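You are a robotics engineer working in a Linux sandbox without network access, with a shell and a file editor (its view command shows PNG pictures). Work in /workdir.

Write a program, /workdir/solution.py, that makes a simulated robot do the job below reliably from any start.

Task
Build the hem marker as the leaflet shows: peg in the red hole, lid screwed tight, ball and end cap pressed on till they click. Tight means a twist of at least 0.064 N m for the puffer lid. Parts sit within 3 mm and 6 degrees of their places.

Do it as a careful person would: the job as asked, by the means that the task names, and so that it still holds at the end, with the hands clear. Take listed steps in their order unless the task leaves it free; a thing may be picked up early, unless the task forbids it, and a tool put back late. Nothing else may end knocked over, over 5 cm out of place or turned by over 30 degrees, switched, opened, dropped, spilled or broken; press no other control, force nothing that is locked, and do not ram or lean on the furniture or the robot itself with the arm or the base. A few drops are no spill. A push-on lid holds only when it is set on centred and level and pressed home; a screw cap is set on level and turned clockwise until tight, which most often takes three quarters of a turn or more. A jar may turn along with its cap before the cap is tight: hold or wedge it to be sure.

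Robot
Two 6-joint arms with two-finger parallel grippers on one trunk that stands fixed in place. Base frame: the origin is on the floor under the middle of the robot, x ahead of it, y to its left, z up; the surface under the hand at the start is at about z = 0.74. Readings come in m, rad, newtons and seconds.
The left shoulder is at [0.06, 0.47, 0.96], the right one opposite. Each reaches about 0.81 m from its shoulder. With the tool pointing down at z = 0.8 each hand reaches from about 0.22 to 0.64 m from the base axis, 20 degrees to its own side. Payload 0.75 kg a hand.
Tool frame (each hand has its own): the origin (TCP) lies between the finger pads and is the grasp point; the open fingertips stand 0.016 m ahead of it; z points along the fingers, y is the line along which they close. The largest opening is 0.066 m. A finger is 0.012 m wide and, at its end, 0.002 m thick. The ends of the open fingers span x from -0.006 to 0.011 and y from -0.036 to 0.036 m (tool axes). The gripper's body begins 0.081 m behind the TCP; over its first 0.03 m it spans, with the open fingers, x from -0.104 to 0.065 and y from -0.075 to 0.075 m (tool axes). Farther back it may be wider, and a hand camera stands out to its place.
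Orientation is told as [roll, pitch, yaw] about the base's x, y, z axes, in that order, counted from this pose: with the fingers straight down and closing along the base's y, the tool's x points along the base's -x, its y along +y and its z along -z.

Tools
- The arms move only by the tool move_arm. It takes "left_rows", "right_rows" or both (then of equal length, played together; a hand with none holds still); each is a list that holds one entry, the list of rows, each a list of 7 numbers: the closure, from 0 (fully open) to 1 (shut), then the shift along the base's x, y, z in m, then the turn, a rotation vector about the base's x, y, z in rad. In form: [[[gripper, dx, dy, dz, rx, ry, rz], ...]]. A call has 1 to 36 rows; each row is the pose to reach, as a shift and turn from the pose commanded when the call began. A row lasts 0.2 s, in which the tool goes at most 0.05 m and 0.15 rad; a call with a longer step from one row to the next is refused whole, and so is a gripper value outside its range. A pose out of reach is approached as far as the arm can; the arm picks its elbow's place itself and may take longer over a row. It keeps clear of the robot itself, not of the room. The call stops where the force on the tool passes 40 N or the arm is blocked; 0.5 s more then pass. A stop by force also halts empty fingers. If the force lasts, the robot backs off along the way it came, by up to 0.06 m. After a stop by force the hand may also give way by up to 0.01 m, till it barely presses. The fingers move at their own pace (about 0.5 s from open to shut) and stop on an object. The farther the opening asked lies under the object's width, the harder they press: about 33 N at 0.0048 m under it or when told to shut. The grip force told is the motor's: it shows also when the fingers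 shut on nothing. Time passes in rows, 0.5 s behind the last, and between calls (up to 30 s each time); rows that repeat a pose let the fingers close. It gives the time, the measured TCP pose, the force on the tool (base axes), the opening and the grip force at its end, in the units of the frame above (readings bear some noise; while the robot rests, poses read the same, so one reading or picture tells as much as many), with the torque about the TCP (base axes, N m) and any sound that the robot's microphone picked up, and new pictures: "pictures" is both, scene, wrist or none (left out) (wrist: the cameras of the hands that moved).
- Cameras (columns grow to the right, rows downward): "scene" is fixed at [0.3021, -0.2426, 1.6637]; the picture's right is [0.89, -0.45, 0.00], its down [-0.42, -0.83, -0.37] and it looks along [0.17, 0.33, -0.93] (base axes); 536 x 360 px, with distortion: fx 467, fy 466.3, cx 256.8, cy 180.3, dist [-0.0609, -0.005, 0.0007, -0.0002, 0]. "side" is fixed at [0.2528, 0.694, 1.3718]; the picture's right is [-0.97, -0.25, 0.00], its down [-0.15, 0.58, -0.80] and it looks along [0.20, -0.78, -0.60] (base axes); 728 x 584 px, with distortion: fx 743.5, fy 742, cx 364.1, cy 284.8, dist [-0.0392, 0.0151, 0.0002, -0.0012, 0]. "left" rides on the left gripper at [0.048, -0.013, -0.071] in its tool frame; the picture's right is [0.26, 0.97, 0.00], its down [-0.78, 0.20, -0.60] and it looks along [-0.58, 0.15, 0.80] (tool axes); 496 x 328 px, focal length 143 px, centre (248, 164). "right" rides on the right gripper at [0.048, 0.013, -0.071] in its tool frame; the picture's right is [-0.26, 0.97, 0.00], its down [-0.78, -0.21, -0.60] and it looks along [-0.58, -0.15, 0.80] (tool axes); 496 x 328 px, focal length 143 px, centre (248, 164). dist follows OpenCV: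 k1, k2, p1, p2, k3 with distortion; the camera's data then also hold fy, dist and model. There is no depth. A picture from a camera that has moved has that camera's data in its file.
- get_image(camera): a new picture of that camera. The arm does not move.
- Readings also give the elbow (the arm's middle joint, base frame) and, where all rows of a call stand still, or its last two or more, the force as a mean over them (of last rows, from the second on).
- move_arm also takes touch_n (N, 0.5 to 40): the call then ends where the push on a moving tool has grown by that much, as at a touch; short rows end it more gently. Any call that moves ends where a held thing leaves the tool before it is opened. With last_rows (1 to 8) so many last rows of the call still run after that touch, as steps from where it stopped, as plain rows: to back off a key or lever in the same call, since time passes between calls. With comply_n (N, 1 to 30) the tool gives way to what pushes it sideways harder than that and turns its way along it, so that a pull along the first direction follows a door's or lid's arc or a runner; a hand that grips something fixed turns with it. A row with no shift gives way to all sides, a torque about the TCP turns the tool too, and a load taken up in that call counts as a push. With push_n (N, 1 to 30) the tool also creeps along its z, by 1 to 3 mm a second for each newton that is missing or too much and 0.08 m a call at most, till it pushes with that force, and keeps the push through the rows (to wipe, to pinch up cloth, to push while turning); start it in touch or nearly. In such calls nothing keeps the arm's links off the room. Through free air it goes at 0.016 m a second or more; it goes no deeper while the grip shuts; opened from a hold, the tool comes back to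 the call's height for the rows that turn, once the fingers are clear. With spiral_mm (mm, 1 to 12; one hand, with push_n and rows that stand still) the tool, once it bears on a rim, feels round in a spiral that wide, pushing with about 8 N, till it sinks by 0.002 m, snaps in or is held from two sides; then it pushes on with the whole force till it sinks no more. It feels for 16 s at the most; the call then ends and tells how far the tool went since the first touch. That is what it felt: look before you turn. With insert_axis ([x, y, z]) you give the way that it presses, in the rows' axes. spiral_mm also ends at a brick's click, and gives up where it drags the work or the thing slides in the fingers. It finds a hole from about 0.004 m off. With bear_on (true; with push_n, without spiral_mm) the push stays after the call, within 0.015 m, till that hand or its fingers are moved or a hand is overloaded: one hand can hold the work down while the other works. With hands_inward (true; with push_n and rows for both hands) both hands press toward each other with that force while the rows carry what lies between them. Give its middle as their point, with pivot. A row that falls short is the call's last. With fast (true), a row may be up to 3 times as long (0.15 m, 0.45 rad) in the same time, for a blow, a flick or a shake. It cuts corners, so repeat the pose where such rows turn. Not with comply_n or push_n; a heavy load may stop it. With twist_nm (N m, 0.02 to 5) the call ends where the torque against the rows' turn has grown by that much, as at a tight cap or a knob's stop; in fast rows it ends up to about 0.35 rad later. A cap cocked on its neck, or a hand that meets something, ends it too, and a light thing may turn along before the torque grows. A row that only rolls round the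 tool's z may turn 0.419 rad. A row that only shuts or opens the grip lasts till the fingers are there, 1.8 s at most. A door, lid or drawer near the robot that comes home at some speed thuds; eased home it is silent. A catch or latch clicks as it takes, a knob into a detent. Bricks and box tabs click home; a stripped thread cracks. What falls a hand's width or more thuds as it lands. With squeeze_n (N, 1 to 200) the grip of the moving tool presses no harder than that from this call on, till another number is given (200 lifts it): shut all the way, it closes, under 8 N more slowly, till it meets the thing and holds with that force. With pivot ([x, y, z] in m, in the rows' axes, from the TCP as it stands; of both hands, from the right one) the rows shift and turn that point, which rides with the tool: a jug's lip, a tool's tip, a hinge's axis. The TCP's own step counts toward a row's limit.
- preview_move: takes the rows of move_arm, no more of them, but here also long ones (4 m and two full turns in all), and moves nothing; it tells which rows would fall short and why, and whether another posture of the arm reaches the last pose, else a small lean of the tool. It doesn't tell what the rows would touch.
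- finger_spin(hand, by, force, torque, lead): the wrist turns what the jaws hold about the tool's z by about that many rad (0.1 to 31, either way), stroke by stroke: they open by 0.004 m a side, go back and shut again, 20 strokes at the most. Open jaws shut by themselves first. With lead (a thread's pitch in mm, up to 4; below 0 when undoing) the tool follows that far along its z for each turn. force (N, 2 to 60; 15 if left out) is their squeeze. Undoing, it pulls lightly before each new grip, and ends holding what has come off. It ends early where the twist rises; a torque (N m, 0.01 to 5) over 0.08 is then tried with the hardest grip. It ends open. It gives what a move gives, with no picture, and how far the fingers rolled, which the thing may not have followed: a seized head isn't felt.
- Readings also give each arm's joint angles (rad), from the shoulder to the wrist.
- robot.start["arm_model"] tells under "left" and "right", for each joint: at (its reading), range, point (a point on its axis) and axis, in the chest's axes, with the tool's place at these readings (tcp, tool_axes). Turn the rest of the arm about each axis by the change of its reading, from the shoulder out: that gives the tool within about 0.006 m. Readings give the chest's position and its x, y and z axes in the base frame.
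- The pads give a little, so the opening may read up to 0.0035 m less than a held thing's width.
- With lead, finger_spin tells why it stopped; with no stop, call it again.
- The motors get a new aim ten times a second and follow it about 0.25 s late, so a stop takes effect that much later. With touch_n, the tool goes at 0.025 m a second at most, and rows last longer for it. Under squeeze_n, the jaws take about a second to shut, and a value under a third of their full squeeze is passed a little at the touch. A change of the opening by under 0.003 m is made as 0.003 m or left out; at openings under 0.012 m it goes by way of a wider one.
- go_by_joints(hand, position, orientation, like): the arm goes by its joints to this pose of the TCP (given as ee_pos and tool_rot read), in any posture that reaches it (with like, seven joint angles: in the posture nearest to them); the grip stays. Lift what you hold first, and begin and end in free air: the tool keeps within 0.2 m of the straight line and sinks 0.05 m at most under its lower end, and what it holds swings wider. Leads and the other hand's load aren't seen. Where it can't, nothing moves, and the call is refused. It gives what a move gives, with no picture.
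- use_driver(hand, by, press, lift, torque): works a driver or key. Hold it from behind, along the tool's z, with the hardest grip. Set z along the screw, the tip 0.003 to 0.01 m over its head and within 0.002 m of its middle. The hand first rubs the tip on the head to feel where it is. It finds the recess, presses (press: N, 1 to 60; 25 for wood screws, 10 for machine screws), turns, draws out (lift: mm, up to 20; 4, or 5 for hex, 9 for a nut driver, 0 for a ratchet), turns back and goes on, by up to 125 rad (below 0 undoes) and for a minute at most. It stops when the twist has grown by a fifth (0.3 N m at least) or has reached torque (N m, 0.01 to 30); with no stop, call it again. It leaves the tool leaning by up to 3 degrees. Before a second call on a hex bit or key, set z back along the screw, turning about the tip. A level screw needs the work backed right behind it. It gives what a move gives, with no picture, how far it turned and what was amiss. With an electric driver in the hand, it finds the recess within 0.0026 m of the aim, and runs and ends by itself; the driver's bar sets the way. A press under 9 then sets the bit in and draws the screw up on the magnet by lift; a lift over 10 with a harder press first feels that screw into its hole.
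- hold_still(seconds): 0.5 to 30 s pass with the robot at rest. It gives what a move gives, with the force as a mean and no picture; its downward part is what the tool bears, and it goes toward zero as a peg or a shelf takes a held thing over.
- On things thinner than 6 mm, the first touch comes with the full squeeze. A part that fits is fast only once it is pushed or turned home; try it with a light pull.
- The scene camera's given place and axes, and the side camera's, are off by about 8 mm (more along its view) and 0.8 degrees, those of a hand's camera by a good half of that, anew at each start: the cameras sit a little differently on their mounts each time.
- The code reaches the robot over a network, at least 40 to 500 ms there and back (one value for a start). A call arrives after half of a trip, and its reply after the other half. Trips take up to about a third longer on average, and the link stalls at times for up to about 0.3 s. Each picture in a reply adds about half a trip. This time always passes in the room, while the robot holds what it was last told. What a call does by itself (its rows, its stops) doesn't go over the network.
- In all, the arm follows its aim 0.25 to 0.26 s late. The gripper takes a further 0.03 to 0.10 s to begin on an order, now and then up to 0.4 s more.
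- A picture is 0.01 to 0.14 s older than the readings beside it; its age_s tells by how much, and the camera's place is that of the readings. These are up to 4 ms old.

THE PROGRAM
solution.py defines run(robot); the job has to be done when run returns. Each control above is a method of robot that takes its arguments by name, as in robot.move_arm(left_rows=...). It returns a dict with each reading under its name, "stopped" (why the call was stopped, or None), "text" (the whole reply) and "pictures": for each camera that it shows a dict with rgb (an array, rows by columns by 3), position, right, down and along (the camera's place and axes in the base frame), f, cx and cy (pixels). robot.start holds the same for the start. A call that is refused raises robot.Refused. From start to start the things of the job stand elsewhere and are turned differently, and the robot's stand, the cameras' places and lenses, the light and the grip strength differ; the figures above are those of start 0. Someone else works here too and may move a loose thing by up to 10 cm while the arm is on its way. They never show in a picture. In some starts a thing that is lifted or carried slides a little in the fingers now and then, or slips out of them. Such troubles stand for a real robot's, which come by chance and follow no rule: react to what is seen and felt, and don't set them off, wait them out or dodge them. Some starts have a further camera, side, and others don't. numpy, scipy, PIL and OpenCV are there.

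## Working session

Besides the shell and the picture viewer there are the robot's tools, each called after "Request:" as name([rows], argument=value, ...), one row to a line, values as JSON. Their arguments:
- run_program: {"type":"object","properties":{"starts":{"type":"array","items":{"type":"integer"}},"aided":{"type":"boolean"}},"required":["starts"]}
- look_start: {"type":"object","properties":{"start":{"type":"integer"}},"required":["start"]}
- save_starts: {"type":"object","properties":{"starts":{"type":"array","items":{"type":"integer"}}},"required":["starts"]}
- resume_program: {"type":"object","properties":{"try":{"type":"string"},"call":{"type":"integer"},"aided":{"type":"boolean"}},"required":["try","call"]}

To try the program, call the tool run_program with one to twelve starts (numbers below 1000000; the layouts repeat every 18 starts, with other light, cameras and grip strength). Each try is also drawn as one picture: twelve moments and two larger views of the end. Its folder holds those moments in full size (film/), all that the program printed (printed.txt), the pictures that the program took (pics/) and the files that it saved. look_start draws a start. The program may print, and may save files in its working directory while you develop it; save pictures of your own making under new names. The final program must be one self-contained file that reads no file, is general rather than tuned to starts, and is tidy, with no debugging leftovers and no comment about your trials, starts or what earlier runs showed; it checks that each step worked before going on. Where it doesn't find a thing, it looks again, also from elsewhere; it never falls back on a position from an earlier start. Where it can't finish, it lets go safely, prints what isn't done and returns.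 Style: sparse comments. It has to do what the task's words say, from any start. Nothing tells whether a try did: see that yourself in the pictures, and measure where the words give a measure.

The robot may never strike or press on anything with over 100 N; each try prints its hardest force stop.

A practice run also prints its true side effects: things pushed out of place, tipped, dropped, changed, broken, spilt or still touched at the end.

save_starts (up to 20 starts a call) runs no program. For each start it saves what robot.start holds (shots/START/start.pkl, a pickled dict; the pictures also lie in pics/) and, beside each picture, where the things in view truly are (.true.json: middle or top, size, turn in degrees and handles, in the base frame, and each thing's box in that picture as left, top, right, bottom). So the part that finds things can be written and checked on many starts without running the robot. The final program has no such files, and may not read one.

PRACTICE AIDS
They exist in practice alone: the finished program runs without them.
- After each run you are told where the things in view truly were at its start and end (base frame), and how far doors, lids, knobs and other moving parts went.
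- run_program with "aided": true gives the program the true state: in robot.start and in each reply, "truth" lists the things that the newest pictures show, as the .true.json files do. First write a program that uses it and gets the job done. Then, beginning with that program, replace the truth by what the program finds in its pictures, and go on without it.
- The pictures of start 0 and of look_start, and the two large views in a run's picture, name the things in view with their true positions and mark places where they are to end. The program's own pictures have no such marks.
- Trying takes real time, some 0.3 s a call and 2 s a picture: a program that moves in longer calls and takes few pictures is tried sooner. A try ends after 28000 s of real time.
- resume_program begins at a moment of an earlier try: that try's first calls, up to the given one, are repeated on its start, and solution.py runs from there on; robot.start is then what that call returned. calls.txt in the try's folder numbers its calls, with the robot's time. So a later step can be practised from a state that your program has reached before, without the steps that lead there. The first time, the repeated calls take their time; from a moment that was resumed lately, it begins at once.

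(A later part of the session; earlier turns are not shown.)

```bash
cd /workdir; cat src/e_belief.py src/f_arm.py src/g_planning.py
```

```text
# ---------------------------------------------------------------- belief

class Node:
    """An uncertain pose, told in its parent's frame."""
    size = 6

    def __init__(self, belief, T, parent=None):
        self.belief, self.T, self.parent = belief, T, parent
        self.slot = belief.enrol(self)

    def move(self, step):
        self.T = nudge(self.T, step)

    def slope(self):
        return np.eye(6)

    def world(self):
        return self.parent.world() @ self.T if self.parent else self.T

    def rides_on(self, other):
        return self is other or bool(self.parent and self.parent.rides_on(other))

    def twist(self, point):
        """How a point of it shifts and turns in the base's axes with each unknown."""
        G = self.parent.twist(point) if self.parent else np.zeros((6, len(self.belief.cover)))
        G[:, self.slot] = lever(self.world(), point) @ self.slope()
        return G

    def play(self, shift, twist, axes=np.eye(3), pivot=None):
        """The ways it may move, given as spreads along and about some axes."""
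        T = self.world()
        spread = np.r_[np.broadcast_to(shift, 3) * MM, np.broadcast_to(twist, 3) * DEG]
        return np.linalg.solve(lever(T, T[:3, 3] if pivot is None else pivot), np.kron(np.eye(2), axes) * spread)

    def loosen(self, play, afresh=False):
        if afresh:
            self.belief.cover[self.slot] = self.belief.cover[:, self.slot] = 0
        self.belief.cover[self.slot, self.slot] += play @ play.T

    def fade(self, keep):
        scale = np.ones(len(self.belief.cover))
        scale[self.slot] = keep
        self.belief.cover *= np.outer(scale, scale)

    def attach(self, parent):
        T, F = self.world(), np.eye(len(self.belief.cover))
        G = self.twist(T[:3, 3]) - (parent.twist(T[:3, 3]) if parent else 0)
        F[self.slot] = np.linalg.solve(lever(T, T[:3, 3]), G)
        self.belief.cover = F @ self.belief.cover @ F.T
        self.parent = parent
        self.put(T)

    def put(self, T):
        self.T = inv(self.parent.world()) @ T if self.parent else T


def lever(T, point):
    """Takes a twist in the frame T to the shift and turn at a point, in the base's axes."""
    L = np.zeros((6, 6))
    L[:3, :3] = L[3:, 3:] = T[:3, :3]
    L[:3, 3:] = skew(T[:3, 3] - point) @ T[:3, :3]
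    return L


class Camera(Node):
    def __init__(self, belief, T, shift, twist, parent=None):
        super().__init__(belief, T, parent)
        self.gain = np.ones(3, np.float32)
        self.loosen(self.play(shift, twist, self.world()[:3, :3]))


class Part(Node):
    def __init__(self, belief, name, kind):
        super().__init__(belief, np.eye(4))
        self.name, self.kind, self.lying = name, kind, kind.rests[:1]
        self.known = self.sure = self.clicked = self.done = False
        self.seat = None

    def placed(self):
        return self.known and (not isinstance(self.parent, Part) or self.parent.placed())

    def centre(self):
        return apply(self.world(), self.kind.bulk.centre)

    def loosen(self, play, afresh=False):
        super().loosen(play * np.r_[np.ones(5), not self.kind.round][:, None], afresh)

    def rattle(self, keep):
        """Lets a fitted part move within its play."""
        T, shift, twist, height = self.seat
        self.fade(keep)
        self.T = blend(T, self.T, keep)
        self.loosen(self.play(shift, twist, self.world()[:3, :3], apply(self.world(), EZ * height * MM)) * np.sqrt(1 - keep ** 2))

    def sliding(self, shift, twist):
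        return self.play((shift, shift, 0.1), (0.1, 0.1, twist), pivot=self.centre())


class Hand(Node):
    """Where a tool truly is: the motors' readings corrected for joint offsets, flex, the arm's seat and a wobble."""
    size = 24
    SPREAD = np.r_[20, 20, 25, 55, 35, 35, 0, 4, 5, 15, 15, 15, 5, 5, 5, 9, 9, 9] * 1e-3
    WOBBLE = np.r_[[0.35 * MM] * 3, [0.12 * DEG] * 3]

    def __init__(self, belief, kinematics, q):
        super().__init__(belief, np.eye(4))
        self.kinematics, self.fault, self.q, self.load = kinematics, np.zeros(24), q, kinematics.load(q)
        self.loosen(np.diag(np.r_[self.SPREAD, self.WOBBLE]))
        self.move(0)

    def move(self, step):
        self.fault = self.fault + step
        self.seat = shifted(turned(np.eye(4), self.fault[15:18], self.kinematics.shoulder), self.fault[12:15])
        self.wobble = nudge(np.eye(4), self.fault[18:])
        self.angles = self.q + self.fault[:6] + self.fault[6:12] * self.load
        self.T = self.tool(self.angles)

    def slope(self):
        J = self.kinematics.jacobian(self.angles)
        seat = lever(frame(self.kinematics.shoulder), self.T[:3, 3])
        return np.c_[np.kron(np.eye(2), self.T[:3, :3].T) @ np.c_[J, J * self.load, seat], np.eye(6)]

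    def arrive(self, q, shaken=0.0):
        """Takes new readings. The farther it went, the less is left of the old wobble."""
        keep = np.exp(-norm(q - self.q) / 0.2 - 0.03)
        fade = np.r_[np.ones(18), [keep] * 6]
        self.fade(fade)
        self.loosen(np.diag(np.r_[np.zeros(18), self.WOBBLE * np.sqrt(1 - keep ** 2 + shaken ** 2)]))
        self.q, self.load = q, self.kinematics.load(q)
        self.move(self.fault * (fade - 1))

    def links(self, angles):
        return self.seat @ self.kinematics.links(angles)

    def tool(self, angles):
        return self.links(angles)[..., 6, :, :] @ self.wobble

    def solve(self, T):
        return self.kinematics.solve(inv(self.seat) @ T @ inv(self.wobble))

    def follow(self, poses):
        return np.unwrap(np.vstack([self.angles, self.solve(np.array(poses))[0]]), axis=0)[1:]

    def reading(self, angles):
        q = angles - self.fault[:6]
        return q - self.fault[6:12] * self.kinematics.load(q)


class Belief:
    """All uncertain poses with their joint covariance, corrected by pictures."""

    def __init__(self):
        self.nodes, self.cover = [], np.zeros((0, 0))

    def enrol(self, node):
        self.nodes.append(node)
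        self.cover = np.pad(self.cover, (0, node.size))
        return slice(len(self.cover) - node.size, len(self.cover))

    def memory(self):
        return self.cover.copy(), [dict(vars(node)) for node in self.nodes]

    def recall(self, memory):
        self.cover = memory[0].copy()
        for node, fields in zip(self.nodes, memory[1]):
            vars(node).update(fields)

    def settle(self, outlines, tolerances, moved):
        """Two steps towards the poses that meet the targets; returns the covariance that would follow."""
        twists = [outline.twist() for outline in outlines]
        for _ in range(2):
            A, b = np.zeros_like(self.cover), np.zeros(len(moved))
            for outline, G, tolerance in zip(outlines, twists, tolerances):
                H, e = outline.evidence(tolerance)
                A += G.T @ H @ G
                b -= G.T @ e
            cover = np.linalg.solve(np.eye(len(b)) + self.cover @ A, self.cover)
            step = cover @ (b + A @ moved) - moved
            moved += step
            for node in self.nodes:
                node.move(step[node.slot])
        return (cover + cover.T) / 2

    def fit(self, views):
        """Fits all poses to the views, coarsely by colour, then by edges; returns the outlines."""
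        moved = np.zeros(len(self.cover))
        outlines = [outline for view in views for outline in view.outlines()]
        radii = np.minimum([2.6 * outline.doubt(self.cover) for outline in outlines], 48)
        if (radii > 4).any():
            while (radii > 4).any():
                for outline, radius in zip(outlines, radii):
                    outline.place(outline.body.world())
                    outline.slide(radius) if radius > 4 else outline.snap(3)
                self.settle(outlines, 0.7 * radii.clip(3), moved)
                radii = radii / 2.2
            outlines = [outline for view in views for outline in view.outlines()]
        for radius in (3.5, 2.5, 1.5, 1.5):
            for outline in outlines:
                outline.place(outline.body.world())
                outline.snap(radius)
            sound = [outline for outline in outlines if radius > 2 or outline.quality() > 0.3]
            cover = self.settle(sound, [0.6 * radius] * len(sound), moved)
        self.cover = cover
        return outlines


def hunt(views, node, play, count=2000):
    """Searches widely for where a node's outlines fit the colours best; returns that fit."""
    rng, best = np.random.default_rng(0), 0.0
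    for reach in (2.2, 1.6, 1.3):
        tries = rng.uniform(-1, 1, (count, play.shape[1])) @ play.T
        tries[0] = 0
        total, weight = np.zeros(count), 6.0
        for outline in [outline for view in views for outline in view.outlines(node)]:
            pick, G = outline.sparse(), outline.twist()[:, node.slot]
            if len(pick):
                T, C = outline.body.world(), outline.view.camera.world()
                twists = tries @ G.T
                arms = outline.X[pick] @ T[:3, :3].T
                swept = np.cross(twists[:, 3:], arms[:, None])
                X = T[:3, 3] + arms[:, None] + twists[:, :3] + swept + np.cross(twists[:, 3:], swept) / 2
                share = outline.weight[pick] * outline.weight[outline.rim].sum() / outline.weight[pick].sum()
                total += share @ outline.contrast(outline.view.pixels(apply(inv(C), X)), reach, pick)
                weight += share.sum()
        node.move(tries[np.argmax(total)])
        play, count, best = play * 0.3, 400, float(total.max() / weight)
    return best


# ---------------------------------------------------------------- arms

FULL_WIDTH = 66 * MM


class Arm:
    """An arm with its hand and camera. Its joints sag and stick, so the aims lead the wanted angles."""
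    SAG = np.array([0, -2.7, -2.5, -6, -6.5, 0]) * 1e-3
    GIVE = np.array([7, 7, 7, 18, 19, 40]) * 1e-3

    def __init__(self, belief, start, side):
        self.side, self.kinematics = side, Kinematics(start, side)
        self.hand = Hand(belief, self.kinematics, self.kinematics.read(start, side))
        mount = inv(read_pose(start, side)) @ camera_pose(start['pictures'][side])
        self.camera = Camera(belief, mount, 4.5, 0.3, self.hand)
        self.aim, self.width, self.closure = self.hand.q, start[side + '_width'], 0.0
        self.extra, self.run = np.zeros((2, 6)), np.zeros(6)
        self.held = self.grasp = self.source = None
        self.adrift = True
        self.home = frame((0.28, 1.04 * self.kinematics.shoulder[1], 1.04), DOWN)

    def band(self, q):
        """The least and the most by which the aim can differ from angles at rest."""
        load = self.kinematics.load(q)
        half = np.array([4.5, 1.5 + 1.5 * abs(load[1]), 7, 2.4, 1.3, 5]) * 1e-3
        return np.sort(self.SAG * load + np.array([-half, half]) + self.extra, axis=0)

    def aims_along(self, path):
        q, aim, aims, self.run = self.hand.q, self.aim, [], np.zeros(6)
        for goal in map(self.hand.reading, path):
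            lo, hi = self.band(goal)
            step = (goal - q) * (np.abs(goal - q) > 4e-4)
            aim = np.where(step != 0, goal + np.where(step > 0, hi, lo), np.clip(aim, q + lo, q + hi))
            if not aims:
                aims.append(aim - step)
            q, self.run = q + step, self.run * (self.run * step >= 0) + step
            aims.append(aim)
        return np.array(aims)

    def slope(self, point):
        return lever(frame(self.hand.T[:3, 3]), point) @ self.kinematics.jacobian(self.hand.angles)

    def lead(self, force, point):
        """By how much the aims must lead for the hand to push with a force at a point."""
        return self.GIVE * (force @ self.slope(point)[:3])

    def sway(self, point):
        """The angles per shift of a point on the hand, sparing the joints that stick most."""
        lo, hi = self.band(self.hand.q)
        J = self.slope(point) * np.r_[1, 1, 1, [0.04] * 3][:, None]
        return np.linalg.solve(J.T @ J + np.diag(2 * (hi - lo)) ** 2, J[:3].T)

    def eased(self, path, pace):
        """Angles for each row along a path, starting and ending gently."""
        path = np.array(path)
        steps = np.linspace(0, len(path) - 1, 25)
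        dense = np.array([np.interp(steps, range(len(path)), joint) for joint in path.T]).T
        cost = np.r_[0, np.cumsum(self.stride(dense) + 1e-9)]
        marks = ease(int(1.5 * cost[-1] / pace) + 2) * cost[-1]
        return np.array([np.interp(marks, cost, joint) for joint in dense.T]).T

    def stride(self, angles):
        """The steps between angles as shares of the longest row."""
        T = self.kinematics.tool(angles)
        turning = np.arccos(np.clip(((T[1:, :3, :3] * T[:-1, :3, :3]).sum((1, 2)) - 1) / 2, -1, 1))
        joints = np.abs(np.diff(angles, axis=0)).max(1)
        return np.max([norm(np.diff(T[:, :3, 3], axis=0)) / 0.048, turning / 0.145, joints / 0.2], axis=0)

    def note(self, reply, driven, free):
        """Takes new readings, and learns from how the joints followed through free air."""
        q = self.kinematics.read(reply, self.side)
        if driven and reply['stopped']:
            self.aim, self.adrift = q, True
        elif driven and free:
            self.extra += 0.2 * np.clip(self.aim - q - self.band(q), -0.008, 0.008) * [self.run < -0.006, self.run > 0.006]
        self.hand.arrive(q, 0.0 if free else 1.0)
        self.width, self.force = reply[self.side + '_width'], np.array(reply[self.side + '_wrist_force'])

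    def hold(self):
        """The grasp as it turned out."""
        return Grasp(inv(self.held.T), self.grasp.width, self.grasp.point, 0.0, self.grasp.fits)

    def fingers(self, width=None):
        return [(FINGERS[side], frame(EY * side * (self.width if width is None else width) / 2)) for side in (1, -1)]

    def bulks(self, angles=None):
        links = self.hand.links(self.hand.angles if angles is None else angles)
        found = [(PALM, links[6]), (FOREARM, links[2])] + [(bulk, links[6] @ T) for bulk, T in self.fingers()]
        return found + ([(self.held.kind.bulk, links[6] @ self.held.T)] if self.held else [])

    def screens(self, own):
        """The bodies with which it hides things from a camera."""
        links = inv(self.hand.T) @ self.hand.links(self.hand.angles)
        found = [Body(bulk.shape, self.hand, T, False, (1.2 if own else 2.5) * MM) for bulk, T in self.fingers()]
        if not own:
            found += [Body(shape, self.hand, links[k], False, 4 * MM) for shape, k in ((PALM.shape, 6), (FOREARM.shape, 2), (UPPER_ARM, 1))]
        return found

    def strain(self, T):
        """Angles for tool poses and how awkward they are; infinite where out of reach."""
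        angles, reach = self.hand.solve(T)
        q, (lo, hi) = angles - self.hand.fault[:6], self.kinematics.limits
        spare = np.minimum(q - lo, hi - q).min(-1)
        cost = 2 * ramp(reach, 0.52, 0.578) ** 2 + 2 * ramp(q[..., 4], 0.65, 0.22) ** 2 + ramp(spare, 0.4, 0.05) ** 2
        return angles, np.where((reach < 0.578) & (q[..., 4] > 0.22) & (q[..., 4] < 1.95) & (spare > 0.05), cost, np.inf)


def ease(steps):
    t = np.arange(1, steps + 1) / steps
    return t * t * (3 - 2 * t)


# ---------------------------------------------------------------- planning

class Ground:
    """The tables seen from above: where the green top lies, and how high unknown things beside it may stand."""
    CELL, CORNER = 4 * MM, np.array([0.0, -0.9])
    GRID = np.dstack([*(np.mgrid[0:250, 0:450] * CELL + CORNER[:, None, None]), np.full((250, 450), TABLE)])

    def __init__(self, view):
        self.green, self.bare = np.zeros((2,) + self.GRID.shape[:2], bool)
        self.add(view)

    def seen(self, view, image, height=0.0):
        Xc = apply(inv(view.camera.world()), self.GRID + EZ * height)
        uv = view.pixels(Xc)
        return sample(image, uv) * (view.inside(uv, 2) & (Xc[..., 2] > 0.03))

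    def add(self, view):
        def patches(colour):
            return cv2.morphologyEx((self.seen(view, view.like(colour)) > 0.5).astype(np.uint8), cv2.MORPH_OPEN, np.ones((5, 5)))

        _, label, stats, _ = cv2.connectedComponentsWithStats(patches('table') | self.green)
        if len(stats) < 2:
            raise Trouble('the green table is not in view')
        self.green = label == 1 + np.argmax(stats[1:, cv2.CC_STAT_AREA])
        self.bare |= cv2.erode(patches('wood'), np.ones((3, 3))) > 0
        self.top = cv2.fillConvexPoly(np.zeros(label.shape, np.uint8), cv2.convexHull(cv2.findNonZero(self.green.astype(np.uint8))), 1) > 0
        self.inset = distance_transform_edt(self.top) * self.CELL
        x, y = self.GRID[..., 0], self.GRID[..., 1]
        unknown = (y < y[self.top].min()) & (x > x[self.top].min() - 0.03) & ~self.bare
        self.height = TABLE - 2.5 * MM + np.clip(3 * distance_transform_edt(unknown) * self.CELL - 0.02, 0, 0.125)
        self.height[(x < 0.17) & (np.abs(y) < 0.7)] = 0.88
        self.height[x > 0.78] = 1.3

    def cells(self, X):
        return ((X[..., :2] - self.CORNER) / self.CELL + 0.5).astype(int)

    def lookup(self, grid, X):
        cells = self.cells(X)
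        return grid.take(np.ravel_multi_index((cells[..., 0], cells[..., 1]), grid.shape, mode='clip'))


class Room:
    """What an arm has to keep clear of."""

    def __init__(self, ground, bulks):
        self.ground, self.bulks = ground, bulks

    def distance(self, X):
        return np.minimum(X[..., 2] - self.ground.lookup(self.ground.height, X), self.beside(X))

    def beside(self, X):
        flat = X.reshape(-1, 3)
        room = np.full(len(flat), 0.05)
        for bulk, T in self.bulks:
            corners = apply(T, bulk.corners)
            lo, hi = corners.min(0) - bulk.pad, corners.max(0) + bulk.pad
            near = np.nonzero((flat[:, 2] < hi[2]) & (flat[:, 2] > lo[2]))[0]
            for k in (1, 0):
                value = flat[near, k]
                near = near[(value > lo[k]) & (value < hi[k])]
            room[near] = np.minimum(room[near], bulk.distance(apply(inv(T), flat[near])))
        return room.reshape(X.shape[:-1])

    def clearance(self, arm, angles, width, load=None):
        """For each set of angles, how far the hand, its load and the forearm stay from everything."""
        points, margin, out = hand_points(0), HAND_MARGIN, []
        spread = np.r_[np.zeros(len(PALM_SKIN)), np.repeat([0.5, -0.5], len(FINGER_SKIN))]
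        if load is not None:
            points, margin, spread = np.vstack([points, load]), *(np.pad(v, (0, len(load))) for v in (margin, spread))
        margin, width = np.r_[margin, np.full(len(FOREARM_SKIN), 0.01)], np.broadcast_to(width, len(angles))
        for k in range(0, len(angles), 200):
            links = arm.hand.links(angles[k:k + 200]).swapaxes(-1, -2)
            local = points + np.multiply.outer(width[k:k + 200], np.outer(spread, EY))
            X = np.hstack([P @ links[:, j, :3, :3] + links[:, j, 3:, :3] for P, j in ((local, 6), (FOREARM_SKIN, 2))])
            out.append((self.distance(X) - margin).min(1))
        return np.concatenate(out + [np.zeros(0)])

    def judge(self, arm, ways, widths, load=None):
        """The cost of short ways of the tool (..., poses, 4, 4), by reach and by room; widths are per pose."""
        angles, cost = arm.strain(ways)
        steady = (np.abs(np.diff(angles, axis=-2)) < 1.3).all((-1, -2))
        cost = np.where(steady, (cost.max(-1) + cost[..., 0]) / 2, np.inf)
        widths, least = np.broadcast_to(widths, angles.shape[:-1]), np.full(cost.shape, np.inf)
        for k in range(ways.shape[-3]):
            alive = np.isfinite(cost) & (least > 3 * MM)
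            least[alive] = np.minimum(least[alive], self.clearance(arm, angles[alive, k], widths[alive, k], load))
        return np.where(least > 3 * MM, cost + 1.5 * ramp(least, 9 * MM, 3 * MM) ** 2, np.inf)

    def route(self, arm, goal, width):
        """Sets of angles that lead from where the arm is to the goal in straight, free steps."""
        load = apply(arm.held.T, arm.held.kind.skin) if arm.held else None
        ends, rng = np.array([arm.hand.angles, goal]), np.random.default_rng(0)
        tools, room = arm.hand.tool(ends), self.clearance(arm, ends, width, load)
        drawn, cost = arm.strain(np.array([shifted(T @ at(0, 0, -back), EZ * up * MM) for T in tools
                                           for back, up in ((50, 0), (0, 50), (50, 50), (0, 110), (90, 90))]))
        raised = [end - np.eye(6)[1] * lift for end in ends for lift in (0.12, 0.3, 0.5)]
        mixed = ends[0] + (ends[1] - ends[0]) * rng.uniform(0, 1, (30, 6)) + rng.uniform([-.4, -.7, 0, 0, 0, 0], [.4, 0, .6, 0, .3, 0], (30, 6))
        stops = np.vstack([drawn[np.isfinite(cost)], raised, mixed, arm.hand.solve(arm.home)[0]])
        stops = stops[(stops > arm.kinematics.limits[0] + 0.1).all(1) & (stops < arm.kinematics.limits[1] - 0.1).all(1) & (stops[:, 4] < 1.95)]
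        stops = np.vstack([ends, stops[self.clearance(arm, stops, width, load) > 10 * MM]])
        length = norm((stops[:, None] - stops) * (0.55, 0.55, 0.4, 0.2, 0.25, 0.11))
        weight, tried = length + 0.05, set()
        while True:
            total, before = dijkstra(weight, indices=0, return_predecessors=True)
            if np.isinf(total[1]):
                raise Trouble(f'no free way for the {arm.side} arm')
            chain = [1]
            while chain[0]:
                chain.insert(0, before[chain[0]])
            for i, j in [edge for edge in zip(chain, chain[1:]) if edge not in tried]:
                tried |= {(i, j), (j, i)}
                angles = np.linspace(stops[i], stops[j], int(length[i, j] / (10 * MM)) + 3)
                gone = norm(arm.hand.tool(angles)[:, None, :3, 3] - tools[:, :3, 3])
                if (self.clearance(arm, angles, width, load) < (room - 2.5 * MM + 0.12 * gone).min(1).clip(max=10 * MM)).any():
                    weight[i, j] = weight[j, i] = np.inf
                    break
            else:
                return stops[chain]
```

```bash
cd /workdir; cat src/h_workshop.py
```

```text
# ---------------------------------------------------------------- moving and looking

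class Workshop:
    """The robot with what it believes of the things on the table."""

    def __init__(self, robot):
        self.robot, self.belief, start = robot, Belief(), robot.start
        self.arms = [Arm(self.belief, start, side) for side in ('left', 'right')]
        self.cameras = {arm.side: arm.camera for arm in self.arms}
        self.cameras['scene'] = Camera(self.belief, camera_pose(start['pictures']['scene']), 9, 0.7)
        self.lenses = start['pictures']
        self.parts = {name: Part(self.belief, name, kind) for name, kind in make_kinds().items()}
        rule, ball = self.parts['rule'], self.parts['ball']
        rule.lying = [shifted(rule.kind.rest(-EY), EZ * 14 * MM)]
        ball.lying = [ball.kind.rest((-1, 0, 0.35))]
        self.ground, self.views, self.rng = None, [], np.random.default_rng(0)

    def other(self, arm):
        return self.arms[arm is self.arms[0]]

    def room(self, arm=None, without=()):
        """The surroundings of an arm; with none given, the table and its things alone."""
        bulks = [(part.kind.bulk, part.world()) for part in self.parts.values()
                 if part.placed() and not any(map(part.rides_on, [*without, *(a.hand for a in self.arms)]))]
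        return Room(self.ground, bulks + (self.other(arm).bulks() if arm else []))

    def note(self, reply, driven, free=True):
        for arm in self.arms:
            arm.note(reply, arm is driven, free or arm is not driven)
        if driven.held and any(sound in reply['text'] for sound in ('click', 'snap')):
            driven.held.clicked = True
        return reply

    def play(self, arm, aims, rest=1, free=True, **options):
        """Sends aims as rows, in as many calls as it takes, unless one is stopped."""
        path = [arm.aim]
        for aim, stride in zip(aims, arm.stride(np.vstack([arm.aim, aims]))):
            path += list(np.linspace(path[-1], aim, int(stride) + 2)[1:])
        path = path[1:] + path[-1:] * rest
        while True:
            rows = np.array([offset(arm.kinematics.tool(arm.aim), T) for T in arm.kinematics.tool(path[:36])])
            rows = rows[np.maximum.accumulate(norm(rows[:, 3:])) < 2.2]
            order = {arm.side + '_rows': [[[float(arm.closure), *row] for row in rows.tolist()]]}
            reply = self.robot.move_arm(**order, **options)
            arm.aim, path = path[len(rows) - 1], path[len(rows):]
            self.note(reply, arm, free)
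            if arm.held and arm.width < arm.grasp.width / 2:
                self.lose(arm)
            if reply['stopped'] or not path:
                return reply

    def let_go(self, arm):
        part, arm.held = arm.held, None
        part.attach(None)

    def lose(self, arm):
        part = arm.held
        self.let_go(arm)
        part.known, part.lying = False, part.kind.rests[:1 if part.name == 'foot' else None]
        raise Trouble(f'the {part.name} slipped out of the fingers')

    def anchor(self, arm, aim):
        """Sets the aim outright: rows only shift it, and a stop leaves it unknown."""
        like = np.zeros(7)
        like[JOINTS] = arm.kinematics.sign * (aim - arm.kinematics.zero)
        reply = self.robot.go_by_joints(hand=arm.side, like=like.tolist(), **told_pose(arm.kinematics.tool(aim)))
        arm.aim, arm.adrift = aim, False
        self.note(reply, arm, False)

    def follow(self, arm, path, **options):
        if arm.adrift:
            self.relax(arm)
        reply = self.play(arm, arm.aims_along(path), **options)
        if reply['stopped'] and options.get('free', True):
            raise Trouble(f'the {arm.side} arm was stopped: {reply["stopped"]}')
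        return reply

    def travel(self, arm, T, width=None, pace=0.75):
        """Goes to a pose by a free way."""
        if width is not None:
            arm.closure = np.clip(1 - width / FULL_WIDTH, 0, 1)
        stops = self.room(arm).route(arm, arm.hand.solve(T)[0], max(arm.width, width or 0))
        self.follow(arm, np.vstack([arm.eased(pair, pace) for pair in zip(stops, stops[1:])]))

    def glide(self, arm, *poses, pace=0.15, **options):
        """Goes through poses in straight lines."""
        paths, start, angles = [], arm.hand.T, arm.hand.angles
        for T in poses:
            line = arm.hand.solve(np.array([blend(start, T, t) for t in np.linspace(0, 1, 7)[1:]]))[0]
            line = np.unwrap(np.vstack([angles, line]), axis=0)
            paths.append(arm.eased(line, pace))
            start, angles = T, line[-1]
        return self.follow(arm, np.vstack(paths), **options)

    def grip(self, arm, width, rest=3, **options):
        arm.closure = np.clip(1 - width / FULL_WIDTH, 0, 1)
        return self.play(arm, arm.aim[None], rest, False, **options)

    def relax(self, arm):
        aim = arm.hand.q + arm.band(arm.hand.q).mean(0)
        if arm.adrift:
            with suppress(self.robot.Refused):
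                return self.anchor(arm, aim)
        self.play(arm, [aim], free=False)

    def park(self, arm):
        if norm(offset(arm.hand.T, arm.home)[:3]) > 0.05 and not arm.held:
            self.travel(arm, arm.home)

    def bodies(self, camera):
        found = [Body(part.kind.shape, part, fitted=bool(part.kind.grasps)) for part in self.parts.values() if part.placed()]
        return found + [body for arm in self.arms for body in arm.screens(arm.camera is camera)]

    def view(self, name):
        table = self.ground.GRID[self.ground.green][::7] if self.ground else Ground.GRID[95:140:2, 175:275:2].reshape(-1, 3)
        return View(self.robot.get_image(camera=name)['pictures'][name], self.cameras[name], self.bodies(self.cameras[name]), table)

    def look(self, *names):
        """Corrects the belief by new pictures, and searches them for what is not where it was."""
        for part in self.parts.values():
            if part.seat:
                part.rattle(0.7)
        self.views = [self.view(name) for name in names]
        memory = self.belief.memory()
        self.refit()
        lost = [part for part in self.loose() if part.known and self.seen(part)[0] < 0.55 and self.seen(part)[1] > part.kind.bulk.radius * 600]
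        if lost:
            self.belief.recall(memory)
            for part in lost:
                part.known = False
            self.refit()
        self.find_missing()

    def loose(self):
        return [self.parts[name] for name in SEARCH_ORDER if not self.parts[name].parent]

    def refit(self):
        for view in self.views:
            view.bodies = self.bodies(view.camera)
        self.outlines = self.belief.fit(self.views)

    def seen(self, part):
        """How well a part's outlines met the last pictures, and how long they are."""
        mine = [outline for outline in self.outlines if outline.body.node is part]
        weights = np.array([outline.weight.sum() for outline in mine])
        return (weights @ [outline.quality() for outline in mine] / weights.sum(), weights.sum()) if mine else (0.0, 0.0)

    # ---- finding things

    def survey(self):
        for arm in self.arms:
            self.anchor(arm, arm.kinematics.solve(arm.home)[0])
        self.views = [self.view('scene')]
        self.ground = Ground(self.views[0])
        self.find_leaflet(self.views[0])
        self.find_missing()
        for arm in self.arms:
            for k, T in enumerate(self.lookouts(arm)[:2]):
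                self.travel(arm, T)
                if k == 0:
                    self.calibrate(arm)
                self.look(arm.side)
            self.park(arm)
        self.overview()
        self.ground = Ground(self.views[0])
        self.find_leaflet(self.views[0])
        self.locate(self.parts['rule'])
        self.parts['rest'].put(self.parts['rule'].world() @ at(0, 20, 95) @ about(0, np.pi / 2))
        self.parts['rest'].known = True

    def overview(self):
        """Looks from above with the free hands out of the way, and searches anew for what is in doubt."""
        for arm in self.arms:
            self.park(arm)
        for part in self.loose():
            part.known &= part.sure
        self.look('scene')

    def locate(self, part):
        """Looks from the hands for a part that the overview did not show."""
        for arm in self.arms:
            for T in self.lookouts(arm):
                if not (part.known or arm.held):
                    self.park(self.other(arm))
                    with suppress(Trouble):
                        self.travel(arm, T, FULL_WIDTH)
                        self.look(arm.side)
        if not part.known:
            raise Trouble(f'the {part.name} is not to be seen')

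    @staticmethod
    def lookouts(arm):
        side = np.sign(arm.home[1, 3])
        return [frame((x, y * side, z), turn(EZ * yaw * side) @ turn(-EY * lean) @ DOWN) for x, y, z, yaw, lean in (
            (0.36, 0.17, 0.93, -0.3, 0.0), (0.47, 0.24, 0.9, -1.5, 0.3), (0.42, 0.1, 0.9, 0.5, 0.1), (0.42, 0.12, 0.9, -2.2, -0.3))]

    def calibrate(self, arm):
        """Finds how the hand's camera sits from how it shows the fingers."""
        views = []
        for width in (20 * MM, 42 * MM, FULL_WIDTH):
            self.grip(arm, width, 4)
            views.append(self.view(arm.side))
            views[-1].bodies = [Body(shape, arm.hand, T, grow=0) for side, (bulk, T) in zip((1, -1), arm.fingers())
                                for shape in (bulk.shape, screw_holes(side))]
        axes = arm.hand.T[:3, :3]
        hunt(views, arm.camera, arm.camera.play((10, 10, 15), 0, axes), 4000)
        for view in views:
            view.bodies[0].fitted = view.bodies[2].fitted = False
        hunt(views, arm.camera, arm.camera.play((3, 3, 5), 0, axes), 5000)
        for view in views:
            view.bodies[0].fitted = view.bodies[2].fitted = True
        arm.camera.loosen(arm.camera.play(0.5, 0.25), afresh=True)
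        holes = [outline.quality() for outline in self.belief.fit(views) if isinstance(outline.shape[0], Mark)]
        arm.camera.loosen(arm.camera.play((0.3, 0.3, 0.4 if sum(holes) > 3.5 else 3), 0.05, arm.camera.world()[:3, :3]))

    def find_leaflet(self, view):
        leaflet, ground = self.parts['leaflet'], self.ground
        x, y = ground.GRID[..., 0], ground.GRID[..., 1]
        paper = ground.seen(view, view.like('white')) > 0.5
        paper &= (x > x[ground.top].min() + 0.18) & (y > y[ground.top].min()) & (y < y[ground.top].max() - 0.01)
        _, label, stats, _ = cv2.connectedComponentsWithStats(cv2.morphologyEx(paper.astype(np.uint8), cv2.MORPH_CLOSE, np.ones((3, 3))))
        if len(stats) < 2:
            raise Trouble('the leaflet is not in view')
        paper = label == 1 + np.argmax(stats[1:, cv2.CC_STAT_AREA])
        edge = x[np.argmax(paper.sum(1) * ground.CELL > 0.2), 0]
        ends = np.percentile(y[paper & (np.abs(x - edge - 0.012) < 0.01)], (1, 99))
        leaflet.put(frame((edge, ends.mean(), TABLE)))
        leaflet.known, bodies = True, view.bodies
        view.bodies = [Body(leaflet.kind.shape, leaflet)] + [body for body in bodies if body.node is not leaflet]
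        hunt([view], leaflet, leaflet.play((15, 30, 0), (0, 0, 3)))
        view.bodies[0].fitted = False

    def find_missing(self):
        found = [part for part in self.loose() if not part.known and self.find(part, part.lying)]
        if found:
            self.refit()
        for part in found:
            part.sure = self.views[0].camera is self.cameras['scene'] and self.seen(part)[0] > 0.7

    def guesses(self, view, kind, rests):
        """Poses on the table at which a part's outline fits patches of its colour, with how well."""
        like, found = view.like(kind.colour) * view.unexplained(), []
        size = (sum(getattr(piece, 'volume', 0) for piece in kind.shape) ** (1 / 3)) / self.ground.CELL
        eye = view.camera.world()[:3, 3]
        for rest in rests:
            middle = apply(rest, kind.weight_centre)
            top = self.ground.seen(view, like, middle[2] - TABLE) * self.ground.top
            blobs = cv2.GaussianBlur(top, (0, 0), 0.4 * size) - 0.6 * cv2.GaussianBlur(top, (0, 0), 1.2 * size)
            if kind.bulk.radius > 0.08:
                blobs = cv2.GaussianBlur(top, (0, 0), 1.5 * size) * 3
            peaks = np.argwhere((blobs == cv2.dilate(blobs, np.ones((7, 7)))) & (blobs > max(0.08, 0.45 * blobs.max())))
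            turns = 1 if kind.round and abs(rest[2, 2]) > 0.99 else int(np.clip(kind.bulk.radius / (2.2 * MM), 16, 40))
            for i, j in sorted(peaks, key=lambda peak: -blobs[tuple(peak)])[:3]:
                spot = np.r_[self.ground.GRID[i, j, :2], middle[2]]
                scale = view.f[0] / norm(spot - eye)
                for T in frame(spot) @ about(2, np.arange(turns) * 2 * np.pi / turns) @ shifted(rest, -middle):
                    outline = Outline(view, kind.shape, T)
                    score = outline.slide(max(3, scale * (6 * MM + 0.2 * kind.bulk.radius)))
                    if score > 0.1:
                        uv = view.project(spot) + outline.target[0] - outline.uv[0]
                        ray = view.camera.world()[:3, :3] @ np.r_[(uv - view.c) / view.f, 1]
                        found.append((score, shifted(T, eye + ray * (spot[2] - eye[2]) / ray[2] - spot)))
        return sorted(found, key=lambda guess: -guess[0])

    def find(self, part, rests):
        """Searches the last pictures for a loose part."""
        for view in self.views:
            view.bodies = self.bodies(view.camera)
        guesses, tried = [T for view in self.views for _, T in self.guesses(view, part.kind, rests)[:5]], []
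        room, before, part.known = self.room(), part.T, True
        for view in self.views:
            view.bodies = self.bodies(view.camera)
        for T in guesses:
            part.put(T)
            if room.distance(apply(T, part.kind.weight_centre)[None])[0] > 4 * MM:
                tried.append((hunt(self.views, part, part.sliding(6, 9) * (1, 1, 0, 0, 0, 1), 300), part.T))
        score, part.T = max(tried, key=lambda one: one[0], default=(0, before))
        if score < 0.22:
            part.T, part.known = before, False
            return False
        part.loosen(part.sliding(25, 8), afresh=True)
        if part.name == 'ball':
            part.loosen(part.play(0, 3, pivot=apply(part.world(), part.kind.weight_centre)))
        return True


SEARCH_ORDER = ('foot', 'rule', 'ball', 'puffer', 'slider', 'lid', 'cartridge', 'cap', 'peg')
```

```bash
cd /workdir; cat src/i_choices.py
```

```text
# ---------------------------------------------------------------- choosing grasps and places

REGRASP = 2.5
NOTCH = 15 * DEG
SETTINGS = {'rule': [-EY], 'peg': [EZ, -EX], 'ball': [EZ, (-1, 0, 0.35)]}


class Mate:
    """A part's place on its host, how deep it goes from where its tip enters, and its play there."""

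    def __init__(self, name, host, home, depth, play, tip=0, drop=0, clicks=False):
        self.name, self.host, self.home, self.play, self.clicks = name, host, home, play, clicks
        self.depth, self.drop, self.tip, self.way = depth * MM, drop * MM, EZ * tip * MM, EZ if tip else -EZ

    def pose(self, out):
        return self.home @ frame(-self.way * out)


MATES = [Mate('rule', 'foot', at(-20, 0, 5.2), 33.8, ((0.2, 0.2, 0.4), (0.7, 0.7, 0.8), 17)),
         Mate('peg', 'rule', at(0, -23.9, 74.1) @ about(0, -np.pi / 2), 24.2, ((0.3, 0.3, 1.2), 2, 24), tip=42.3),
         Mate('slider', 'rule', at(0, 0, 78.1), 112.2, ((0.2, 0.2, 0.7), (0.8, 1.3, 1), 20)),
         Mate('puffer', 'slider', at(58.1, 0, 3.2), 16.1, ((0.3, 0.3, 0.4), (0.7, 0.7, 1.3), 3)),
         Mate('cartridge', 'puffer', at(0, 0, 8), 35.4, ((0.5, 0.5, 0.6), 1.2, 20), drop=7),
         Mate('lid', 'puffer', at(0, 0, 34.8), 8.6, ((0.2, 0.2, 0.6), 0.7, 5), drop=4.5),
         Mate('ball', 'lid', at(0, 0, 20.2), 7.8, ((0.2, 0.2, 1), 1, 5), clicks=True),
         Mate('cap', 'rule', at(0, 0, 191), 7, ((0.2, 0.2, 1), 1, 5), clicks=True)]


def opening(width):
    return np.minimum(width + 14 * MM, FULL_WIDTH)


def tools_of(grasps):
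    return np.array([g.T for g in grasps]), np.array([g.width for g in grasps]), np.array([g.cost for g in grasps])


class Planner(Workshop):
    def pick_costs(self, arm, part, poses, grasps):
        """The cost of taking up or setting down a part, for each pose and grasp."""
        local, width, extra = tools_of(grasps)
        G = poses[..., None, :, :] @ local
        slant = np.abs(G[..., 2, 1])
        level = slant < 0.2 + 0.65 * part.kind.slants.max()
        cost, G = np.full(level.shape, np.inf), G[level]
        ways = np.stack([G, G @ at(0, 0, -45), G @ at(0, 0, -20), shifted(G, EZ * 0.03)], 1)
        cost[level] = self.room(without=[part]).judge(arm, ways, np.broadcast_to(opening(width), level.shape)[level][:, None])
        return cost + extra + slant

    def fit_costs(self, arm, mate, grasps):
        """The cost of fitting a part, for each turn about its axis and grasp; and the turns."""
        part, host = self.parts[mate.name], self.parts[mate.host].world()
        local, width, extra = tools_of(grasps)
        spins = about(2, -np.arange(0, 2 * np.pi - 0.01, NOTCH if part.kind.round else 7))
        G = spins[:, None] @ local
        last = host @ mate.pose(mate.drop)
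        ways = [last @ G, last @ G @ at(0, 0, -40), host @ mate.pose(mate.depth + 0.02) @ G, host @ mate.pose(mate.depth / 2 + mate.drop) @ G]
        cost = self.room(without=[part]).judge(arm, np.stack(ways, 2), (width + 9 * MM)[:, None])
        lean = np.arccos(np.clip(local[:, :3, 2] @ mate.way, -1, 1))
        return cost + extra + np.where([g.fits for g in grasps], 0.4 * lean, np.inf), spins

    def choose_stroke(self, grasps):
        """The cost, arm and grasp for turning the lid, the turn to start from and the stroke's span."""
        lid, (local, width, extra) = self.parts['lid'], tools_of(grasps)
        G = lid.world() @ about(2, -NOTCH * np.arange(24))[:, None] @ local
        lean, options = np.arccos(np.clip(-local[:, 2, 2], -1, 1)), []
        for arm in self.arms:
            cost = self.room(without=[lid]).judge(arm, np.stack([G, G @ at(0, 0, -40), shifted(G, -EZ * 4 * MM)], 2), (width + 10 * MM)[:, None])
            angles = arm.hand.solve(G)[0]
            cost = np.where(np.abs(np.roll(angles, -1, 0) - angles).max(-1) < 0.8, cost + extra + lean, np.inf)
            worst = np.maximum.accumulate([np.roll(cost, -k, 0) for k in range(9)])
            total = worst + np.array([np.inf] * 2 + [6 / k - 0.6 for k in range(2, 9)])[:, None, None]
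            span, start, g = np.unravel_index(total.argmin(), total.shape)
            options.append((total.min(), arm, grasps[g], -start * NOTCH, span * NOTCH))
        return min(options, key=lambda option: option[0])

    def leeway(self, part, poses):
        """How far a part stays from other things and from the table's edge, for poses in which it lies alike."""
        ground, taken = self.ground, np.zeros(self.ground.top.shape, np.uint8)
        for bulk, T in self.room(without=[part]).bulks:
            cv2.fillConvexPoly(taken, cv2.convexHull(ground.cells(apply(T, bulk.corners))[:, ::-1].astype(np.int32)), 1)
        free = np.minimum(distance_transform_edt(taken == 0) * ground.CELL, ground.inset - 0.012)
        skin = part.kind.skin[np.unique(np.floor(apply(poses[0], part.kind.skin)[:, :2] / 0.02), axis=0, return_index=True)[1]]
        corners = part.kind.bulk.corners[ConvexHull(apply(poses[0], part.kind.bulk.corners)[:, :2]).vertices]
        points = np.vstack([skin] + [corners + (np.roll(corners, 1, 0) - corners) * t for t in np.arange(4) / 4])
        return np.concatenate([ground.lookup(free, points @ T[:, :3, :3].swapaxes(1, 2) + T[:, None, :3, 3]).min(1)
                               for T in np.array_split(poses, len(poses) // 2000 + 1)])

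    def places(self, part):
        """Where a part might be put: groups of poses that look alike, and what speaks against each."""
        kind, rng, found = part.kind, np.random.default_rng(0), []
        for rest in map(kind.rest, SETTINGS.get(part.name, [EZ])):
            poses = about(2, rng.uniform(0, 2 * np.pi, 3000)) @ shifted(rest, -apply(rest, kind.bulk.centre) * (1, 1, 0))
            poses = shifted(poses, rng.normal((0.42, 0, 0), (0.08, 0.15, 0), (3000, 3)))
            room = self.leeway(part, poses)
            use = np.nonzero(room > 0.012)[0][:max(12000 // (len(kind.alike(rest)) * len(kind.grasps)), 14)]
            if len(use):
                found.append((np.array([kind.alike(T) for T in poses[use]]), ramp(room[use], 0.03, 0.012) + ramp(kind.steadiness(rest), 0.5, 0.1)))
        return found

    def prospects(self, part, fits):
        """The places with the cost of going on from each, and the cost of finishing by each arm and grasp."""
        places = self.places(part)
        if not places:
            return [], fits
        handle = {arm: np.vstack([self.pick_costs(arm, part, groups, part.kind.grasps).min(1) for groups, _ in places]) for arm in self.arms}
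        for _ in range(3):
            value = REGRASP + np.concatenate([cost for _, cost in places]) + np.min([(handle[arm] + fits[arm]).min(1) for arm in self.arms], axis=0)
            fits = {arm: np.minimum(fits[arm], (handle[arm] + value[:, None]).min(0)) for arm in self.arms}
        return list(zip([groups for groups, _ in places], np.split(value, np.cumsum([len(cost) for _, cost in places])))), fits

    def finishing(self, mate):
        return {arm: self.fit_costs(arm, mate, self.parts[mate.name].kind.grasps)[0].min(0) for arm in self.arms}

    def choose_pick(self, mate):
        """The cheapest arm, pose and grasp with which to begin bringing a part to its place."""
        part = self.parts[mate.name]
        poses = part.kind.alike(part.world())
        picks, fits = {arm: self.pick_costs(arm, part, poses, part.kind.grasps) for arm in self.arms}, self.finishing(mate)
        if min((picks[arm] + fits[arm]).min() for arm in self.arms) > REGRASP + 1.5:
            fits = self.prospects(part, fits)[1]
        arm = min(self.arms, key=lambda arm: (picks[arm] + fits[arm]).min())
        total = picks[arm] + fits[arm]
        k, g = np.unravel_index(total.argmin(), total.shape)
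        return total.min(), arm, poses[k], part.kind.grasps[g]

    def choose_place(self, arm, mate):
        """The cost of going on by way of the table with what an arm holds, and the place for that."""
        options = [(np.inf, None)]
        for groups, value in self.prospects(arm.held, self.finishing(mate))[0]:
            total = self.pick_costs(arm, arm.held, groups, [arm.hold()])[..., 0] + np.minimum(value, 50)[:, None]
            options.append((total.min(), groups[np.unravel_index(total.argmin(), total.shape)]))
        return min(options, key=lambda option: option[0])

    def outlook(self, site, mates):
        """Roughly the cost of the remaining steps with the foot standing at a site."""
        memory, total = self.belief.memory(), 0.0
        self.parts['foot'].put(site)
        for mate in mates:
            part = self.parts[mate.name]
            if part.known and not part.parent:
                ups = np.vstack([part.kind.alike(part.kind.rest(up))[:, 2, :3] for up in SETTINGS.get(part.name, [EZ])])
                grasps = [g for g in part.kind.grasps if ((ups @ g.T[:3, 2] < -0.45) & (np.abs(ups @ g.T[:3, 1]) < 0.2)).any()][::3]
                picks = np.array([self.pick_costs(arm, part, part.kind.alike(part.world(), 9), grasps).min(0) for arm in self.arms])
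                fits = np.array([self.fit_costs(arm, mate, grasps)[0].min(0) for arm in self.arms])
                total += min((picks + fits).min(), picks.min() + fits.min() + REGRASP + 1, 25)
            part.parent, part.T, part.known = self.parts[mate.host], mate.home, True
            if part.name == 'lid':
                total += min(self.choose_stroke(part.kind.grasps[::2])[0], 25)
        self.belief.recall(memory)
        return total

    def drags(self, poses):
        """The cost of dragging the foot between poses in one go, and the arm and grasp for each."""
        foot, xy, yaw = self.parts['foot'], poses[:, :2, 3], np.arctan2(poses[:, 1, 0], poses[:, 0, 0])
        riders = Room(self.ground, [(p.kind.bulk, p.world()) for p in self.parts.values() if p is not foot and p.rides_on(foot)])
        grasps = [g for g in foot.kind.grasps if g.cost < 0.1 and all(
            (riders.beside(apply(foot.world() @ g.T @ at(0, 0, -back), hand_points(width))) - HAND_MARGIN).min() > 3 * MM
            for back, width in ((0, g.width), (0, g.width + 0.02), (25, g.width + 0.02), (45, g.width + 0.02)))]
        handle = np.hstack([self.pick_costs(arm, foot, poses, grasps) for arm in self.arms]) if grasps else np.full((len(poses), 1), np.inf)
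        i, j = np.nonzero(np.triu((norm(xy[:, None] - xy) < 0.09) & (np.abs(wrap(yaw[:, None] - yaw)) < 70 * DEG), 1))
        t = np.arange(1, 6)[:, None] / 6
        between = about(2, yaw[i] + t * wrap(yaw[j] - yaw[i]))
        between[..., :3, 3] = poses[i, :3, 3] + t[..., None] * (poses[j, :3, 3] - poses[i, :3, 3])
        room = self.leeway(foot, np.vstack([poses[:1], between.reshape(-1, 4, 4)]))
        least, effort = room[1:].reshape(5, -1).min(0), np.maximum(handle[i], handle[j])
        cost, means = np.full((2, len(poses), len(poses)), np.inf)
        cost[i, j] = cost[j, i] = np.where(least >= min(room[0], 7 * MM), 1.5 + 0.5 * effort.min(1) + ramp(least, 0.016, 0.007), np.inf)
        means[i, j] = means[j, i] = effort.argmin(1)
        return cost, lambda a, b: (self.arms[int(means[a, b]) // len(grasps)], grasps[int(means[a, b]) % len(grasps)])

    def choose_drag(self, mates, site=None):
        """Where the foot had best stand, and the arm, grasp and goal of the first drag on the way there, if any."""
        foot, rng = self.parts['foot'], np.random.default_rng(0)
        poses = shifted(about(2, rng.uniform(0, 2 * np.pi, 9000)), foot.world()[:3, 3] + rng.normal(size=(9000, 3)) * rng.uniform(0.01, 0.12, (9000, 1)) * (1, 1, 0))
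        poses = poses[self.leeway(foot, poses) > 0.011]
        poses = poses[np.sort(np.unique(np.floor(poses[:, :2, [0, 3]].reshape(-1, 4) / (0.25, 0.025, 0.25, 0.025)), axis=0, return_index=True)[1])]
        poses = np.array([foot.world(), foot.world() if site is None else site, *poses[:450]])
        cost, means = self.drags(poses)
        total, before = dijkstra(cost, indices=0, return_predecessors=True)
        best = 1
        if site is None or np.isinf(total[1]):
            yaw, cup = np.arctan2(poses[:, 1, 0], poses[:, 0, 0]), poses[:, :3] @ (0.038, 0, 0, 1)
            guess = 0.4 * total + np.min([5 * ramp(norm((cup - arm.kinematics.shoulder)[:, :2]), 0.59, 0.69) + 5 * ramp(np.abs(wrap(yaw - mid * DEG)), 0.3, 1.6)
                                          for arm, mid in zip(self.arms, (-180, -105))], axis=0)
            guess += sum(1.5 * ramp(norm((cup - part.centre())[:, :2]), 0.13, 0.06) for part in self.loose() if part is not foot)
            options, guess[:2] = [(self.outlook(poses[0], mates), 0)], np.inf
            while len(options) < 8 and np.isfinite(guess).any():
                k = guess.argmin()
                options.append((1 + 0.7 * total[k] + self.outlook(poses[k], mates), k))
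                guess[norm(poses[:, :3, 3] - poses[k, :3, 3]) / 0.05 + np.abs(wrap(yaw - yaw[k])) / 0.5 < 1] = np.inf
            best = min(options)[1]
        first = best
        while before[first] > 0:
            first = before[first]
        return poses[best], (*means(0, first), poses[first]) if best else None

    def choose_lookout(self, arm, mate, spin):
        """A pose from which the other hand best sees how a held part stands to its host."""
        eye, part, host, memory = self.other(arm), arm.held, self.parts[mate.host], self.belief.memory()
        tools = [host.world() @ mate.pose(out) @ spin @ inv(part.T) for out in (mate.depth + 2 * MM, mate.depth + 0.02, mate.drop)]
        angles = arm.hand.solve(np.array(tools + [tools[-1] @ at(0, 0, -40)]))[0]
        site = apply(host.world() @ mate.pose(mate.depth), mate.tip)
        room = Room(self.ground, self.room().bulks + [bulk for q in angles for bulk in arm.bulks(q)])
        yaw, lean, roll = self.rng.uniform((-np.pi, 0, -np.pi), (np.pi, 1.7, np.pi), (3000, 3)).T
        aside = about(2, np.zeros(3000))
        aside[:, :3, 3] = -self.rng.uniform((-0.06, -0.03, 0.02), (0.055, 0.03, 0.1), (3000, 3))
        poses = frame(site) @ about(2, yaw) @ about(1, -lean) @ frame(R=DOWN) @ about(2, roll) @ aside
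        stances, strain = eye.strain(poses)
        poses, stances, strain = (v[strain < 1.2] for v in (poses, stances, strain))
        free = room.clearance(eye, stances, FULL_WIDTH) > 12 * MM
        arm.hand.arrive(arm.hand.reading(angles[0]))
        for node in (part, host):
            node.loosen(node.play(1.5, 1.5))
        start, options = self.belief.memory(), [(np.inf, None)]
        for T, q, cost in list(zip(poses[free], stances[free], strain[free]))[:45]:
            eye.hand.arrive(eye.hand.reading(q))
            outlines = [o for a in self.arms for o in Sight(self.lenses[a.side], a.camera, self.bodies(a.camera)).outlines(only=(part, host))]
            for outline in outlines:
                outline.trust = outline.weight * np.where(outline.rim, 1, 0.3)
            G = part.twist(site) - host.twist(site)
            cover = self.belief.settle(outlines, [9] * len(outlines), np.zeros(len(self.belief.cover)))
            options.append((np.log(np.diag(G @ cover @ G.T) @ (1, 1, 1, 3e-4, 3e-4, 3e-4)) + 0.3 * cost, T))
            self.belief.recall(start)
        self.belief.recall(memory)
        return min(options, key=lambda option: option[0])[1]
```

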